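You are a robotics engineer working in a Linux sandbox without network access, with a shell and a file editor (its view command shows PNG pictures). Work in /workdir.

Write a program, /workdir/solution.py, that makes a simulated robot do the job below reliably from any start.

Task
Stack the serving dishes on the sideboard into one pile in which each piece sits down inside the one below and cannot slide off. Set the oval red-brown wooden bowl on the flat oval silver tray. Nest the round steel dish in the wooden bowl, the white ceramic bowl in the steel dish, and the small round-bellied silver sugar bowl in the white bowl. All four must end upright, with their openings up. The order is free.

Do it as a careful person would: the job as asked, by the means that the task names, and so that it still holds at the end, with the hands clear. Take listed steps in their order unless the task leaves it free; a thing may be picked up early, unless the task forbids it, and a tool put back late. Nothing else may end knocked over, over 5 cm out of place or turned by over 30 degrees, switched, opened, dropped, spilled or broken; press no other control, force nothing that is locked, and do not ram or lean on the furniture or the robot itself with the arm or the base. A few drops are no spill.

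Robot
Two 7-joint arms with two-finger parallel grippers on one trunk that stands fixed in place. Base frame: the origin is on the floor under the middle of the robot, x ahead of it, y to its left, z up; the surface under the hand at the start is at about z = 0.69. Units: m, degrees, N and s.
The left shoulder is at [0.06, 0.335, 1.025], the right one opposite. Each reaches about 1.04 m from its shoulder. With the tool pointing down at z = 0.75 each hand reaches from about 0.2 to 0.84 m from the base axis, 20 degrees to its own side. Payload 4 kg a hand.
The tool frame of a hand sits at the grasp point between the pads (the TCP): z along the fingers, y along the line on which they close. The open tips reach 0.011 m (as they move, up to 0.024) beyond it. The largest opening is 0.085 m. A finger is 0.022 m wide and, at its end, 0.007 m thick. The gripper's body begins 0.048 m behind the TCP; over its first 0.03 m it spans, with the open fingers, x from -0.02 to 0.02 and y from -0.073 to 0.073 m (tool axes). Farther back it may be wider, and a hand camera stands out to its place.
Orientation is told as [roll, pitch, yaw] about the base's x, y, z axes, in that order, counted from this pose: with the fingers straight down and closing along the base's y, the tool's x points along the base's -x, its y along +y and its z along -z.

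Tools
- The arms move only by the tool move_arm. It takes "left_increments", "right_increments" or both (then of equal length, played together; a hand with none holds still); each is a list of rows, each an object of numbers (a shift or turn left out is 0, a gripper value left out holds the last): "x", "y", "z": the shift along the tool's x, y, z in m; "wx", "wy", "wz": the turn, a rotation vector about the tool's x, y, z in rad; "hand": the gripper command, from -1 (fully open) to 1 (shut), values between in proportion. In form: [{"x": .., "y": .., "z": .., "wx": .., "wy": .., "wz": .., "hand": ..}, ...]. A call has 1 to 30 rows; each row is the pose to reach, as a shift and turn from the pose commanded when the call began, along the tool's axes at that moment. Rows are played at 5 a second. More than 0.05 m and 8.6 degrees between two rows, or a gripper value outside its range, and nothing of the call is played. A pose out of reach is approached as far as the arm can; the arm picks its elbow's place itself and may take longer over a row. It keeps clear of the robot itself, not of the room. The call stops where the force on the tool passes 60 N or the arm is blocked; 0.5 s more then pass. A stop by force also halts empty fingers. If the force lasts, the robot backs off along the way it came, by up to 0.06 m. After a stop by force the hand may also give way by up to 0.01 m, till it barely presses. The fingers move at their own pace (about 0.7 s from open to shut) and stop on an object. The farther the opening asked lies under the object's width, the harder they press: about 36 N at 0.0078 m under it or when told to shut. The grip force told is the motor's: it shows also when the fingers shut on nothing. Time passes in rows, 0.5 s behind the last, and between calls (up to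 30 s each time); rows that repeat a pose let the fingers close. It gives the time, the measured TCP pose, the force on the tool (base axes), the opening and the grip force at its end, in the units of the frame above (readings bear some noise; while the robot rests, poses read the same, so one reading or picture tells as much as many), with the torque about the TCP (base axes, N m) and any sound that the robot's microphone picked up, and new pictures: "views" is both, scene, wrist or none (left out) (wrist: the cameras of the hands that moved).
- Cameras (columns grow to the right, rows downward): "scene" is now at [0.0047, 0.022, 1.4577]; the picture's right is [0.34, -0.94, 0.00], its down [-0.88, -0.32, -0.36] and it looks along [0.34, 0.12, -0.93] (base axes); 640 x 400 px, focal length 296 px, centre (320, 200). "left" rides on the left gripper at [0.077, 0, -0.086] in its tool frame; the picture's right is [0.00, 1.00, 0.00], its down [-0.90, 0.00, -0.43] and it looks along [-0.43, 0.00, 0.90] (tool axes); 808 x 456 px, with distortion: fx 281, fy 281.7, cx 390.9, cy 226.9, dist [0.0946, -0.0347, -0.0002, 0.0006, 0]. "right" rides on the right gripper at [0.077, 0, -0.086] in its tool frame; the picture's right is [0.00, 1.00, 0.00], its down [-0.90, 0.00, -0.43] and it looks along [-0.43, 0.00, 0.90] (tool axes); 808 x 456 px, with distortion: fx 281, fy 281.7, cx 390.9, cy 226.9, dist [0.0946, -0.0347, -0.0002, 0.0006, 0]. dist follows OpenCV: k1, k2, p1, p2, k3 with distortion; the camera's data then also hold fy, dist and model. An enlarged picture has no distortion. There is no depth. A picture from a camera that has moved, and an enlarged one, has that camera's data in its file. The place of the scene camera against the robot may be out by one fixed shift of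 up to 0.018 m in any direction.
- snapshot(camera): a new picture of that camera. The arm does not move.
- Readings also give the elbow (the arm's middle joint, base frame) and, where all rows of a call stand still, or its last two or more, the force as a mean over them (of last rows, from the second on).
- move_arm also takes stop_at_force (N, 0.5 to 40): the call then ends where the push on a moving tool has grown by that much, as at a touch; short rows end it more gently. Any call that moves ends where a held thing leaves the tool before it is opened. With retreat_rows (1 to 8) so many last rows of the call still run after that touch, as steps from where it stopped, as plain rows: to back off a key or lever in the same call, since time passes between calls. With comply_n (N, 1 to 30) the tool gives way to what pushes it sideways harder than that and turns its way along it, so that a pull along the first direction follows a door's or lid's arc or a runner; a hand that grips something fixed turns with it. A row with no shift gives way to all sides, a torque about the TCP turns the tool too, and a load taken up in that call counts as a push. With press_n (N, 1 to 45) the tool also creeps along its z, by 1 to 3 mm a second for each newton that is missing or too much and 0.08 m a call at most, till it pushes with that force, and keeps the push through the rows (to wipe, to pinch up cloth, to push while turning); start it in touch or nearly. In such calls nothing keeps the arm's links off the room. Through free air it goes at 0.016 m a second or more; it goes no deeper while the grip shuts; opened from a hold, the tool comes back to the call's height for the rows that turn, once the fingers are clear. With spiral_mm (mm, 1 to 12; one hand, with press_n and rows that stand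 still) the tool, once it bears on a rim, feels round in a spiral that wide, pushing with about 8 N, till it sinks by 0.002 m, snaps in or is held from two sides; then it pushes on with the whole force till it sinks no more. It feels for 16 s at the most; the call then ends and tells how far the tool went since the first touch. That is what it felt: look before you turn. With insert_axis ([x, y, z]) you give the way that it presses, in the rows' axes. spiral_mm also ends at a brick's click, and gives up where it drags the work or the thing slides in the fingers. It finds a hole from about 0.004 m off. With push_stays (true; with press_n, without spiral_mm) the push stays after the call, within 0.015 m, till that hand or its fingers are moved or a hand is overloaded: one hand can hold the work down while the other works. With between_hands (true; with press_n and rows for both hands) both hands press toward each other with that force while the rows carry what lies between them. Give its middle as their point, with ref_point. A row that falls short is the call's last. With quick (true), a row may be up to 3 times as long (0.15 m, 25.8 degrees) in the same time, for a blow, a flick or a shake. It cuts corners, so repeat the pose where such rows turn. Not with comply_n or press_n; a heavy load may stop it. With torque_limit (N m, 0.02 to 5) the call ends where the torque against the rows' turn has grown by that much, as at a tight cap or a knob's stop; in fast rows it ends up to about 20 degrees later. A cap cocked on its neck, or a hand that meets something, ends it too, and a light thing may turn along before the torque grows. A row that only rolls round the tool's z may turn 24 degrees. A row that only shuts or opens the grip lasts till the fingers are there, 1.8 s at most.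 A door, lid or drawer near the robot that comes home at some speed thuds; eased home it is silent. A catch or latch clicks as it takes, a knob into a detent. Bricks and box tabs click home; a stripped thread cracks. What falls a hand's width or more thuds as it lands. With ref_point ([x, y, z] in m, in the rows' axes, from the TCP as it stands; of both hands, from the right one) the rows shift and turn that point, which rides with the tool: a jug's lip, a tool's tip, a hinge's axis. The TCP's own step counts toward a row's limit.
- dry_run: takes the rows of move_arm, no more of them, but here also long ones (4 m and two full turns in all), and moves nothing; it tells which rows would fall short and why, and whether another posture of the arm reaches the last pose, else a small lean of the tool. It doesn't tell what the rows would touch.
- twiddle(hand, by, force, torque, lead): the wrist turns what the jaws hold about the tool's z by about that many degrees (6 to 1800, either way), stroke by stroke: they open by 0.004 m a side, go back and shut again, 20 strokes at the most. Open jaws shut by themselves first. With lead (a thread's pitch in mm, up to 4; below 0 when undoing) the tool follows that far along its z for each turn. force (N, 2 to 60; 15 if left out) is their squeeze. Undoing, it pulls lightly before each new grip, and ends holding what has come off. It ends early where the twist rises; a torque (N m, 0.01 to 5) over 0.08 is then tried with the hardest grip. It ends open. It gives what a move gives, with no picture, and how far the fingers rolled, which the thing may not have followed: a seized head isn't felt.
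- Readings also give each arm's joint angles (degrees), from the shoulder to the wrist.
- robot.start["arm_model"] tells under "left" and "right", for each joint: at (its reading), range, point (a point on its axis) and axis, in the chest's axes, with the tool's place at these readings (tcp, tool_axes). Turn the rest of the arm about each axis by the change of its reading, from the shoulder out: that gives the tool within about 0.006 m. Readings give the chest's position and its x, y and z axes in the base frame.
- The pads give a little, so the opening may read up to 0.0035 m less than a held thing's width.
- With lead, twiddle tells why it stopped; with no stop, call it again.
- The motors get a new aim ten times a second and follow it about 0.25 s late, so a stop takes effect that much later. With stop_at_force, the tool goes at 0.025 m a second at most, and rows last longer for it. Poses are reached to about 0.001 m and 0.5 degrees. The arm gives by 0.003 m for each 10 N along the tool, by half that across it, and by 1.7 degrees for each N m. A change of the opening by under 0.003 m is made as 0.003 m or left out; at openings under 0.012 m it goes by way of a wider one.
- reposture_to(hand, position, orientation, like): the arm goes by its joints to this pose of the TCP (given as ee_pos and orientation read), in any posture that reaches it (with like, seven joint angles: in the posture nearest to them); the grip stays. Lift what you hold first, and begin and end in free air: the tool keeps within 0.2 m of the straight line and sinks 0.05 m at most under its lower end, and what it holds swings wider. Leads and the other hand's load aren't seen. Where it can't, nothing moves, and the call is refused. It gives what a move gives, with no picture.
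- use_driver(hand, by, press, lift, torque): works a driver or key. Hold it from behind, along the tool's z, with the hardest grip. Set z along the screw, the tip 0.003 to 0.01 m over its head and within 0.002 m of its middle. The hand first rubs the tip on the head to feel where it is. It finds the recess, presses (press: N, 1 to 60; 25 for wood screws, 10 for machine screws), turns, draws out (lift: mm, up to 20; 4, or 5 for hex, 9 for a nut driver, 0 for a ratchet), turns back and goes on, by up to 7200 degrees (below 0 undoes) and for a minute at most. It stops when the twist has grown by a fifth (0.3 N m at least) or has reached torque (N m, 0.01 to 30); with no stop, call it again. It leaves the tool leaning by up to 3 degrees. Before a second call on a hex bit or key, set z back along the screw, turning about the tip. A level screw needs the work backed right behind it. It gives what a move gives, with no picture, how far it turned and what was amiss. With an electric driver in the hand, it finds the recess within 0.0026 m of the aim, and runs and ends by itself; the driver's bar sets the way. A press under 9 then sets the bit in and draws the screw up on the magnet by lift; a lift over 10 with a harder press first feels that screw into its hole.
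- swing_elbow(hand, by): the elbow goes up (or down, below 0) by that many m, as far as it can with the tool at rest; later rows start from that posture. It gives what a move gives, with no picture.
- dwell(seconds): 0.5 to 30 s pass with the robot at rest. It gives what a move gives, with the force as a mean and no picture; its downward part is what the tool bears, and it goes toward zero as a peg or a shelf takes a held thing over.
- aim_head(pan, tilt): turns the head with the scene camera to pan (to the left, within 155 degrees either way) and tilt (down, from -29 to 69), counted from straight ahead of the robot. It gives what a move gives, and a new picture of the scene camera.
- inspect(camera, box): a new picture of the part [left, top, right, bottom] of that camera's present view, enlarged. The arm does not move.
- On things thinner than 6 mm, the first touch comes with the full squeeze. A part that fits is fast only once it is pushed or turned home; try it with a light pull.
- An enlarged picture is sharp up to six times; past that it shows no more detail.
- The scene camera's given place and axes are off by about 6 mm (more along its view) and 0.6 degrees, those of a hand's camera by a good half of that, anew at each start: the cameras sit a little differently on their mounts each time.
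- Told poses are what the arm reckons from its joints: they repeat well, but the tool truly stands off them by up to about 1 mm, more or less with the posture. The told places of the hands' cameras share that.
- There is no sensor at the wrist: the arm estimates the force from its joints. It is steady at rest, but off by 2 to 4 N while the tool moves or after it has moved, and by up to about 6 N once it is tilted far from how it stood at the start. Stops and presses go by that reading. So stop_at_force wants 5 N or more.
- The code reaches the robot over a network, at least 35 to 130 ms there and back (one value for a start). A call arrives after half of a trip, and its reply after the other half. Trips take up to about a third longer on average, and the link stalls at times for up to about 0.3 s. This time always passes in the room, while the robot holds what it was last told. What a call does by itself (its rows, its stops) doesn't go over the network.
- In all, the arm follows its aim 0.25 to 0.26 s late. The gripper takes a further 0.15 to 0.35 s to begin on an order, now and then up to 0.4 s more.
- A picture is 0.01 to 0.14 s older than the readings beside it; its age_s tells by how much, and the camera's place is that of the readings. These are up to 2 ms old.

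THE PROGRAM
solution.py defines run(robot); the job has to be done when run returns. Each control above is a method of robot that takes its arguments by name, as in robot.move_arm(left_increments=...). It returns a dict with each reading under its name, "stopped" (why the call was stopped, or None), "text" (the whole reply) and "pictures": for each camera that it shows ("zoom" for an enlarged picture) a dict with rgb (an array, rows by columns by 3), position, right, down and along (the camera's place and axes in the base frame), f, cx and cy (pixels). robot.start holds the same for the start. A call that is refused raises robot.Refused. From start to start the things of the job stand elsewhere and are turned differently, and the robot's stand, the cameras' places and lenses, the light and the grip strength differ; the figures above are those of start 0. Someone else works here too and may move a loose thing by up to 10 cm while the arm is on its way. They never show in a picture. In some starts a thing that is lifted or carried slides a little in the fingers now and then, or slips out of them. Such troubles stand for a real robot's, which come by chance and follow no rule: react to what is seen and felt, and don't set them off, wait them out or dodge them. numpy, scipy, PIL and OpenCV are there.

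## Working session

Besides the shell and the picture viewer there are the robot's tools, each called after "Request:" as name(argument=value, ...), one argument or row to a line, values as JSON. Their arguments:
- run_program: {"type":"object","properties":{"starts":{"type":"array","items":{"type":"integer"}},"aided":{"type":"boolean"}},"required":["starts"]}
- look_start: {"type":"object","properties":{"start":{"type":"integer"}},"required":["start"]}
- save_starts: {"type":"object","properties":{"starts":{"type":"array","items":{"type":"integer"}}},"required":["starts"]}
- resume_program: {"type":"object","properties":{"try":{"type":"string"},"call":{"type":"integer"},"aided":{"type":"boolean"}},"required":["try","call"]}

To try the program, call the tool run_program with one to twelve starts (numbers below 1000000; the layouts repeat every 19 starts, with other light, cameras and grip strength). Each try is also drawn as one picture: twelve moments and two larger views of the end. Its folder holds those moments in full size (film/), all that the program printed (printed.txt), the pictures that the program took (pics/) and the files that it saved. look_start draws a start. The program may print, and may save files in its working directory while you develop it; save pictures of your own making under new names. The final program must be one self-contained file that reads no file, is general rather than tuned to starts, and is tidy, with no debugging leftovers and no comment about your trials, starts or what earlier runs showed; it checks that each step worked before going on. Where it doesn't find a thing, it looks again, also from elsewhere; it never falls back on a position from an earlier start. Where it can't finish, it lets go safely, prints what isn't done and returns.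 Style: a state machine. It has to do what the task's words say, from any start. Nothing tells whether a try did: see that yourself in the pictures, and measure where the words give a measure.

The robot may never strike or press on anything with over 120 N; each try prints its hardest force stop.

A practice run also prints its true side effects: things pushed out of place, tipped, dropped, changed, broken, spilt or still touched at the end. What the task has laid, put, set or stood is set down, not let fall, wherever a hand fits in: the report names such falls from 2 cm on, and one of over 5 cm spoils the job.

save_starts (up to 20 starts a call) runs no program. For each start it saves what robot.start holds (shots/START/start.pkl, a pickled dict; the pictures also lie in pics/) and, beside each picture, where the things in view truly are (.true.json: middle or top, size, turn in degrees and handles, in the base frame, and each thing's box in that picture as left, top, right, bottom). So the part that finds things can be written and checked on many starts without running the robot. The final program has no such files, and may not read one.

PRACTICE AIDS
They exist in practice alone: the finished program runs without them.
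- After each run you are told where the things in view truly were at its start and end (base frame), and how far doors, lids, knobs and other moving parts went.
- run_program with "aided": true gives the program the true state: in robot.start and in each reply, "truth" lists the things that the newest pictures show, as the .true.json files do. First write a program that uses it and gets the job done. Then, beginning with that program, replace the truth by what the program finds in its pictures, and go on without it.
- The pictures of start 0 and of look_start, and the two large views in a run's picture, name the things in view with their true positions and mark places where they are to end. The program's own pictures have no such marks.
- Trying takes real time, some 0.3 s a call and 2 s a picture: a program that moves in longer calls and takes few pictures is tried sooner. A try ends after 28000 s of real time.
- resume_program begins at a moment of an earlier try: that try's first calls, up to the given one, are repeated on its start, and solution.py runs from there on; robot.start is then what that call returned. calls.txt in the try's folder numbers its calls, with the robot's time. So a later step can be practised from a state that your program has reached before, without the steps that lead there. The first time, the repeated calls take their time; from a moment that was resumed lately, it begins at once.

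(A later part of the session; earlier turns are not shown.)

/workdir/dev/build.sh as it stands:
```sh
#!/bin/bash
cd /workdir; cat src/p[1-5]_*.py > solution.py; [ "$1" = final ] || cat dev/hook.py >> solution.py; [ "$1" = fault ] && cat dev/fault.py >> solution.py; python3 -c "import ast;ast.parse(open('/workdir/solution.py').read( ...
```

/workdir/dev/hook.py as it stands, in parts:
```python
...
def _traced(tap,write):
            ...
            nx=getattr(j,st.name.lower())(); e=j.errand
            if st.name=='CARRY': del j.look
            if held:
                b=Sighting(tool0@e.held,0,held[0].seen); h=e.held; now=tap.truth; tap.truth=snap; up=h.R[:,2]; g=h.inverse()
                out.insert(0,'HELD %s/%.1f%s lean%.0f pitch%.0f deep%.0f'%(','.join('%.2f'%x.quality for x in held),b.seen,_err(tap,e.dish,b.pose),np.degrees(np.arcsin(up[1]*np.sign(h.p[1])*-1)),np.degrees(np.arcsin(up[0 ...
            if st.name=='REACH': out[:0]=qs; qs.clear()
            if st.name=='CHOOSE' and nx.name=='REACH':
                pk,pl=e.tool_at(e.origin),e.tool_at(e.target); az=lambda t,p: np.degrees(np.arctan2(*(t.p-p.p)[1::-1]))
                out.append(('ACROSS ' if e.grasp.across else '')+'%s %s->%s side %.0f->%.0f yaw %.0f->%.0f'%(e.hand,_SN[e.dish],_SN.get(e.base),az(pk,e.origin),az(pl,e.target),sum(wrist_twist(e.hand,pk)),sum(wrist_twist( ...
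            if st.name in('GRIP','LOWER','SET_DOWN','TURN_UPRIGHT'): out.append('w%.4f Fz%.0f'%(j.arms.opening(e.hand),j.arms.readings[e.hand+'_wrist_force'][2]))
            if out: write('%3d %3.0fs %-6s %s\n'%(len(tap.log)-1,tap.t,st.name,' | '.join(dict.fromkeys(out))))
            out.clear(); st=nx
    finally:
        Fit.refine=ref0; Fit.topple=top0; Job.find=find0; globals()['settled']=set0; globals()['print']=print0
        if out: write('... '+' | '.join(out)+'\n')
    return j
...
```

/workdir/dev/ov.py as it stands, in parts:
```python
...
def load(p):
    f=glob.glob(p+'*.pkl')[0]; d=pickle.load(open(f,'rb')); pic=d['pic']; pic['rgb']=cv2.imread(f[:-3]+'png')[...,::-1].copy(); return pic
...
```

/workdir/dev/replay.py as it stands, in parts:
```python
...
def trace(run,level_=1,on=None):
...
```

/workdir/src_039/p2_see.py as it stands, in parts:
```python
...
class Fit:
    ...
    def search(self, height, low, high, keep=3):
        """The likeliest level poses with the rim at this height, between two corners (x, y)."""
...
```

```bash
cd /workdir && python3 - <<'E'
import pickle, numpy as np
log=pickle.load(open('runs/043_start45/log.pkl','rb'))
for i in (145,146,158,159,171,172,184,197):
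    n,kw,r=log[i]; print(i,n,r.get('left_ee_pos'),r.get('left_orientation'),r.get('left_wrist_force'),r.get('left_moment'),r.get('left_elbow'),(r.get('stopped') or '')[:40])
for n,kw,r in log[140:170]:
    for t in r.get('truth') or []:
        if t['name']=='loudspeaker': s=t
print(s)
import cv2
p=log[147][2]['pictures']['left']; im=cv2.imdecode(np.frombuffer(p['rgb'],np.uint8),1); cv2.imwrite('/tmp/a.png',im[...,::-1])
E
grep -n "def hand_points" -A11 src/p3_map.py; cat dev/replay.py | head -40
```

```text
145 move_arm [0.4204, 0.2996, 1.1002] [-0.1, 0.1, 127.2] [-0.4, 0.1, 2.2] [0.0, -0.23, 0.2] [0.133, 0.428, 1.4281] 
146 move_arm [0.3579, 0.4858, 0.8122] [-1.3, -0.3, 77.9] [0.7, 0.2, 0.6] [-0.04, 0.04, 0.11] [0.1451, 0.619, 1.319] 
158 move_arm [0.3552, 0.4603, 1.0195] [0.0, 0.0, 92.8] [-0.8, 1.3, 0.9] [-0.45, -0.19, 0.05] [0.0548, 0.5191, 1.401] 
159 move_arm [0.3568, 0.4611, 0.9248] [-0.7, -0.1, 92.8] [0.3, -0.6, -0.8] [-0.06, 0.04, -0.09] [0.09, 0.548, 1.384] stopped in row 12 (left hand): the force
171 move_arm [0.3577, 0.4592, 1.0187] [-0.2, 0.2, 89.8] [0.6, 0.6, 0.6] [-0.18, 0.3, 0.05] [0.057, 0.5241, 1.3991] 
172 move_arm [0.3584, 0.4605, 0.9299] [-0.8, 0.0, 89.9] [1.1, 1.5, 0.4] [-0.32, 0.23, 0.08] [0.089, 0.5509, 1.3819] stopped in row 11 (left hand): the force
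184 move_arm [0.3583, 0.4594, 0.9299] [-0.8, 0.1, 90.1] [-0.9, 1.3, 2.9] [-0.39, -0.08, 0.1] [0.09, 0.5619, 1.375] stopped in row 11 (left hand): the force
197 move_arm [0.3585, 0.4597, 0.9308] [-0.1, -0.1, 89.8] [1.7, 2.5, 1.0] [-0.5, 0.25, -0.05] [0.0929, 0.56, 1.376] stopped in row 11 (left hand): the force
{'name': 'loudspeaker', 'centre': [0.499, 0.364, 0.825], 'size': [0.172, 0.17, 0.27], 'yaw': -93.0, 'tilt': 0, 'foot_top_z': [0.69, 0.96]}
93:def hand_points(opening):
94-    """Points on the outside of a hand with its camera, its back block and its wrist, in the tool frame."""
95-    half = opening / 2
96-    return np.vstack([box((-0.011, 0.011), (-half - 0.007, 0, half + 0.007), (TIP,)),
97-                      box((-0.015, 0.015), (-half - 0.025, half + 0.025), (-0.025,)),
98-                      box((-0.02, 0.02), (-0.073, 0.073), (-0.052,)),
99-                      box((-0.056, 0.065, 0.1), (-0.02, 0.02), (-0.08,)),
100-                      box((-0.056,), (-0.02, 0.02), (-0.123,)),
101-                      box((0.045, 0.075), (-0.052, 0, 0.052), (-0.14,)),
102-                      ring(0.042, 0.042, -0.085, 8), ring(0.045, 0.045, -0.18, 8), ring(0.055, 0.055, -0.3, 8)])
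103-
104-
"""replay.py RUN [-v]: replays a run's replies through the present code and traces it against the truth."""
exec(open('/workdir/dev/common.py').read())
class Diverged(BaseException): pass
class Replay:
    class Refused(Exception): pass
    def __init__(s,run):
        s.log=pickle.load(open(f'/workdir/runs/{run}/log.pkl','rb')); s.i=0; s.truth={}; s.t=0; s.start=s.dec(s.log[0][2])
    def dec(s,rep):
        rep=dict(rep); rep['pictures']={c:{**p,'rgb':cv2.imdecode(np.frombuffer(p['rgb'],np.uint8),1)} for c,p in rep['pictures'].items()}
        s.t=rep.get('t',s.t)
        for t in rep.get('truth') or []:
            if 'centre' in t:
                o=s.truth.get(t['name']); s.truth[t['name']]=t
                if o and t['name'] not in s.busy and np.linalg.norm(np.subtract(o['centre'],t['centre']))>0.006: print('      ** moved',t['name'],o['centre'],'->',t['centre'],'yaw',o.get('yaw'),t.get('yaw'),'tilt',t.get('tilt'),'call',s.i)
        if rep.get('stopped'): print('      !! call',s.i,rep['stopped'][:110])
        return rep
    busy=()
    def __getattr__(s,name):
        def g(**kw):
            s.i+=1
            while name!='dry_run' and s.i<len(s.log) and s.log[s.i][0]=='dry_run': s.i+=1
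            if s.i>=len(s.log) or s.log[s.i][0]!=name or kw.get('camera')!=s.log[s.i][1].get('camera'): raise Diverged(f'{s.i} {name}')
            rep=s.dec(s.log[s.i][2])
            if name=='dry_run' and 'short' in rep['text']: print('      dry:',rep['text'][:150])
            return rep
        return g
def tpose(d,t):
    return true_pose(d,t)
def errtxt(d,s,R):
    t=R.truth.get(TN[d]); p=s.pose
    if not t: return '?'
    tp=true_pose(d,t); c=p.p-p.R[:,2]*d.height/2+UP*d.height/2; e=(c-tp.p)*1000
    return 'q%.2f/%.1f e[%.0f %.0f %.0f] t%.0f/%s'%(s.quality,s.seen,*e,p.tilt,t.get('tilt'))+(' y%.0f'%wrapped(p.yaw-tp.yaw,180) if d.oval else '')
def trace(run,level_=1,on=None):
    R=Replay(run); j=Job(R); out=[]; held=[]
    ref0=Rim.refine; set0=Job.settled; depth=[0]
    def ref(s,*a,**k):
        r=ref0(s,*a,**k)
        if not depth[0]: held.append((r.quality,'HELD '+errtxt(s.dish,r,R),s,r))
        return r
```

View /tmp/a.png

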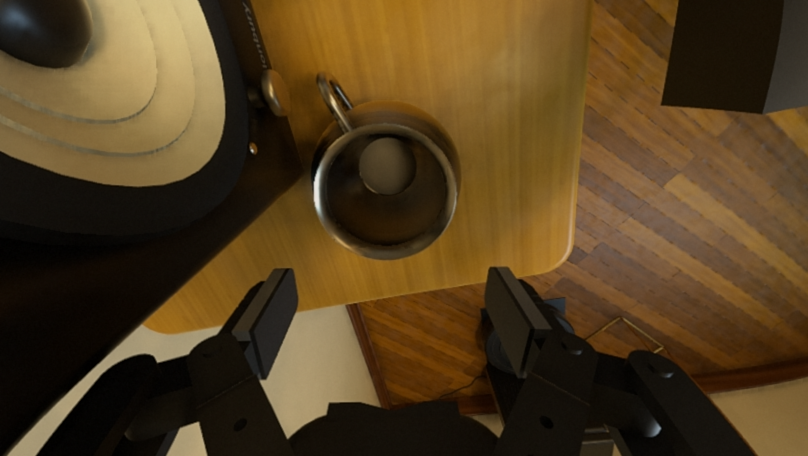

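```bash
cd /workdir && python3 - <<'E'
import glob,re
for f in sorted(glob.glob('runs/*/trace.txt')):
    if int(f[5:8])<19: continue
    name=None; seq=[]
    def flush():
        if len(seq)>1:
            d=[s[0] for s in seq]
            if max(d)-min(d)>=5 or min(d)<15: print(f[5:-10],name,seq)
    for l in open(f):
        if 'CHOOSE' in l[:16]:
            flush(); seq=[]; m=re.search(r'(ACROSS )?\w+ (\w+)->',l); name=m and (m[1] or '')+m[2]
        m=re.search(r'HELD [\d.,-]+/[\d.]+ (?:e(\S+))?(.*?) lean(\S+) pitch(\S+) deep(\S+)',l)
        if m: seq.append((int(m[5]),int(m[4])))
    flush()
E
```

```text
019_start42 steel [(22, 0), (19, 0), (16, 0)]
019_start42 white [(26, 0), (18, -1), (13, -2), (13, -1)]
019_start50 steel [(21, 0), (15, 8), (15, 8), (15, 8)]
019_start51 wood [(24, -1), (16, -3), (17, -3)]
019_start54 steel [(22, 0), (23, 2), (23, 2), (11, 5)]
019_start54 white [(26, 0), (21, 4), (11, 0), (10, 0)]
020_start39 wood [(25, 0), (15, -1)]
020_start40 wood [(26, 1), (25, 1), (5, 2)]
020_start41 wood [(25, 1), (26, 1), (15, 4), (5, 3)]
020_start41 wood [(26, -1), (21, -2)]
020_start43 wood [(25, -1), (16, -1)]
020_start44 wood [(24, 0), (18, 0)]
020_start44 steel [(22, 0), (21, 1), (21, 1), (14, -1), (12, -1)]
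020_start44 white [(25, 0), (19, 1), (14, 1)]
020_start45 wood [(25, 0), (18, -1)]
020_start45 steel [(22, 0), (20, 1), (22, 0), (3, 1)]
020_start45 wood [(25, 0), (22, 1), (22, 1), (20, 3), (21, 4), (17, 7), (18, 8)]
022_start40 sugar [(21, 1), (12, -27), (9, -8)]
024_start41 sugar [(9, -47), (1, -47), (0, -48)]
025_start43 sugar [(18, -24), (13, -27)]
028_start56 white [(25, 0), (20, 2), (12, 3)]
028_start58 wood [(26, 1), (26, 1), (20, -1)]
028_start58 steel [(22, 1), (23, 1), (21, 1), (15, 3)]
028_start60 white [(24, 0), (12, 1)]
028_start60 white [(26, 1), (26, 1), (19, 2)]
028_start62 steel [(20, 0), (13, 1), (13, 2), (12, 1)]
028_start62 white [(25, 1), (24, 1), (20, 2), (20, 2)]
029_start46 wood [(24, 1), (25, 1), (13, 6), (14, 7)]
029_start46 steel [(21, 0), (22, 0), (21, 1), (9, 1)]
029_start46 sugar [(18, 25), (11, 33)]
029_start47 wood [(25, 1), (26, 0), (25, 0), (26, 0), (9, 1)]
029_start47 steel [(23, 1), (22, 0), (21, 0), (11, 1), (10, 0)]
029_start47 white [(25, 1), (22, 2), (7, 3)]
029_start48 wood [(26, 0), (26, 0), (8, 2)]
029_start48 white [(26, -1), (27, 0), (27, -1), (27, -1), (7, 2)]
029_start48 sugar [(17, -25), (11, -23), (10, -24)]
029_start49 steel [(22, 1), (22, 0), (23, 0), (20, -1), (13, -3)]
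029_start51 steel [(23, 1), (22, 0), (23, 1), (14, 0), (13, 0)]
029_start51 white [(25, 0), (24, -1), (24, -1), (6, -2), (6, -2)]
029_start52 wood [(26, 0), (25, 0), (21, 5), (21, 4)]
030_start68 wood [(26, 0), (25, 4), (20, 6)]
030_start68 white [(24, 1), (24, 1), (17, 3), (16, 4)]
031_start72 wood [(24, 0), (16, -2), (16, -3)]
031_start73 wood [(25, 0), (23, 0), (15, 1)]
031_start80 wood [(26, 0), (25, -1), (16, -1)]
031_start80 white [(24, 1), (24, 1), (24, 1), (19, 1)]
031_start85 wood [(25, 0), (17, 1), (18, 1), (21, 1), (21, 0)]
031_start86 white [(25, 0), (24, 0), (18, 2), (18, 2), (18, 2), (17, 3)]
031_start88 white [(25, 0), (24, 2), (24, 2), (18, 3)]
032_start83 wood [(25, 0), (6, -2), (3, -4)]
032_start91 wood [(24, -2), (8, -8), (8, -10)]
032_start91 white [(25, 0), (26, 1), (22, 1), (16, 2)]
032_start91 sugar [(22, 0), (22, 0), (15, 6)]
032_start96 wood [(26, 1), (20, 1), (19, 2)]
032_start96 steel [(21, 1), (21, 1), (17, 2), (14, 3)]
032_start96 sugar [(22, 0), (5, 11)]
032_start96 sugar [(10, -47), (0, -53), (-3, -51)]
032_start97 wood [(25, 1), (9, 7)]
032_start97 wood [(26, 0), (18, 1)]
033_start110 steel [(20, 0), (13, 2), (13, 3), (13, 3)]
033_start112 wood [(25, 0), (24, 1), (19, 1)]
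033_start113 wood [(25, 0), (24, 0), (20, -1)]
033_start96 wood [(25, -1), (24, -2), (17, -3)]
037_start96 sugar [(22, 0), (17, 3), (17, 3), (17, 3)]
042_start116 steel [(14, 2), (15, 1), (14, 1), (10, 2), (7, 2)]
042_start50 steel [(21, 0), (21, 0), (14, -2), (14, -2)]
042_start96 white [(25, 1), (25, 1), (23, 2), (18, 2)]
043_start39 steel [(23, 0), (21, 2), (16, 3), (16, 3)]
043_start39 sugar [(17, -23), (15, -18), (14, -18)]
043_start46 white [(25, 0), (19, 1), (19, 0), (19, 1)]
043_start47 white [(25, 1), (25, 1), (25, 1), (18, 2)]
043_start47 white [(24, 3), (18, 3)]
043_start49 steel [(23, 0), (21, 2), (20, 2), (15, 3)]
```

```bash
cd /workdir && cp -r src src_043 && cp src_039/p[1-5]_*.py src/ && cat src/p[1-5]_*.py | cmp - final_039.py && echo restored && sed -i "s/out.append(('ACROSS ' if e.grasp.across else '')+'%s %s->%s side/out.append('%s %s->%s side/" dev/hook.py && cp dev/fault_all.py dev/fault.py && dev/build.sh && sed -n 150,156p runs/043_start45/calls.txt
```

```text
restored
1426 solution.py
150 358.4 s move_arm
151 361.5 s move_arm
152 361.6 s snapshot
153 361.8 s snapshot
154 368.6 s move_arm
155 371.8 s move_arm
156 371.9 s dry_run
```

Request:
resume_program(
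  try="043_start45",
  call=153,
  aided=true,
)

```text
start 45: the program ran to its end; ended at 503 s after 60 calls; force stops 0; side effects: none; picture: runs/044_start45/film.png
truly, at the start (base frame, m): wooden bowl middle [0.314, -0.202, 0.719], turned 66.0 degrees; silver tray middle [0.331, 0.176, 0.695], turned -92.0 degrees; steel parts dish middle [0.32, -0.543, 0.711], turned 34.0 degrees; wooden bowl top [0.314, -0.202, 0.698], turned 66.0 degrees; water bowl middle [0.561, -0.543, 0.719], turned 78.0 degrees; parts dish top [0.32, -0.543, 0.704], turned 34.0 degrees; silver sugar bowl middle [0.349, 0.534, 0.729], turned -77.0 degrees; water bowl top [0.561, -0.543, 0.695], turned 78.0 degrees; top left small parts cabinet drawer middle [0.509, -0.675, 0.938], slid to 0.0 (shut 0.0, open 0.125); second left small parts cabinet drawer middle [0.509, -0.675, 0.865], slid to 0.0 (shut 0.0, open 0.125); third left small parts cabinet drawer middle [0.509, -0.675, 0.792], slid to 0.0 (shut 0.0, open 0.125); sealed napkin carton middle [0.488, 0.085, 0.764], turned -87.0 degrees; top second small parts cabinet drawer middle [0.509, -0.772, 0.938], slid to 0.0 (shut 0.0, open 0.125); candle lantern middle [0.55, -0.147, 0.792], turned -86.0 degrees; pillar candle middle [0.55, -0.147, 0.751], turned -90.0 degrees; napkin stand middle [0.488, 0.09, 0.767], turned -87.0 degrees
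truly, at the end (base frame, m): wooden bowl middle [0.332, 0.18, 0.722], turned 92.0 degrees; silver tray middle [0.331, 0.176, 0.695], turned -92.0 degrees; steel parts dish middle [0.332, 0.176, 0.738], turned -52.0 degrees; wooden bowl top [0.332, 0.18, 0.701], turned 92.0 degrees; water bowl middle [0.332, 0.176, 0.761], turned 157.0 degrees; parts dish top [0.333, 0.176, 0.731], turned -52.0 degrees; silver sugar bowl middle [0.334, 0.172, 0.776], turned -68.0 degrees; water bowl top [0.332, 0.176, 0.737], turned 157.0 degrees; loudspeaker middle [0.499, 0.364, 0.825], turned -93.0 degrees; speaker volume knob middle [0.405, 0.399, 0.736], turned to 0.0 degrees (shut 0.0, open 270.0); pepper shaker middle [0.502, -0.331, 0.734], turned -90.0 degrees; salt shaker middle [0.514, -0.281, 0.734], turned -90.0 degrees; sealed napkin carton middle [0.488, 0.085, 0.764], turned -87.0 degrees; candle lantern middle [0.55, -0.147, 0.792], turned -86.0 degrees; pillar candle middle [0.55, -0.147, 0.751], turned -90.0 degrees
truly, parts that move: top left small parts cabinet drawer slides from 0 (shut) to 125 (open) mm: 0 at the start, 0 to 0 on the way, 0 at the end; second left small parts cabinet drawer slides from 0 (shut) to 125 (open) mm: 0 at the start, 0 to 0 on the way, 0 at the end; third left small parts cabinet drawer slides from 0 (shut) to 125 (open) mm: 0 at the start, 0 to 0 on the way, 0 at the end; top second small parts cabinet drawer slides from 0 (shut) to 125 (open) mm: 0 at the start, 0 to 0 on the way, 0 at the end; second second small parts cabinet drawer slides from 0 (shut) to 125 (open) mm: 0 at the start, 0 to 0 on the way, 0 at the end; bottom left small parts cabinet drawer slides from 0 (shut) to 125 (open) mm: 0 at the start, 0 to 0 on the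 way, 0 at the end; speaker volume knob turns from 0 (shut) to 270 (open) degrees: 0 at the start, 0 to 0 on the way, 0 at the end; third second small parts cabinet drawer slides from 0 (shut) to 125 (open) mm: 0 at the start, 0 to 0 on the way, 0 at the end
The pile is complete.
```

```bash
cd /workdir && dev/build.sh final && cmp solution.py final_039.py && echo same
```

```text
1333 solution.py
same
```

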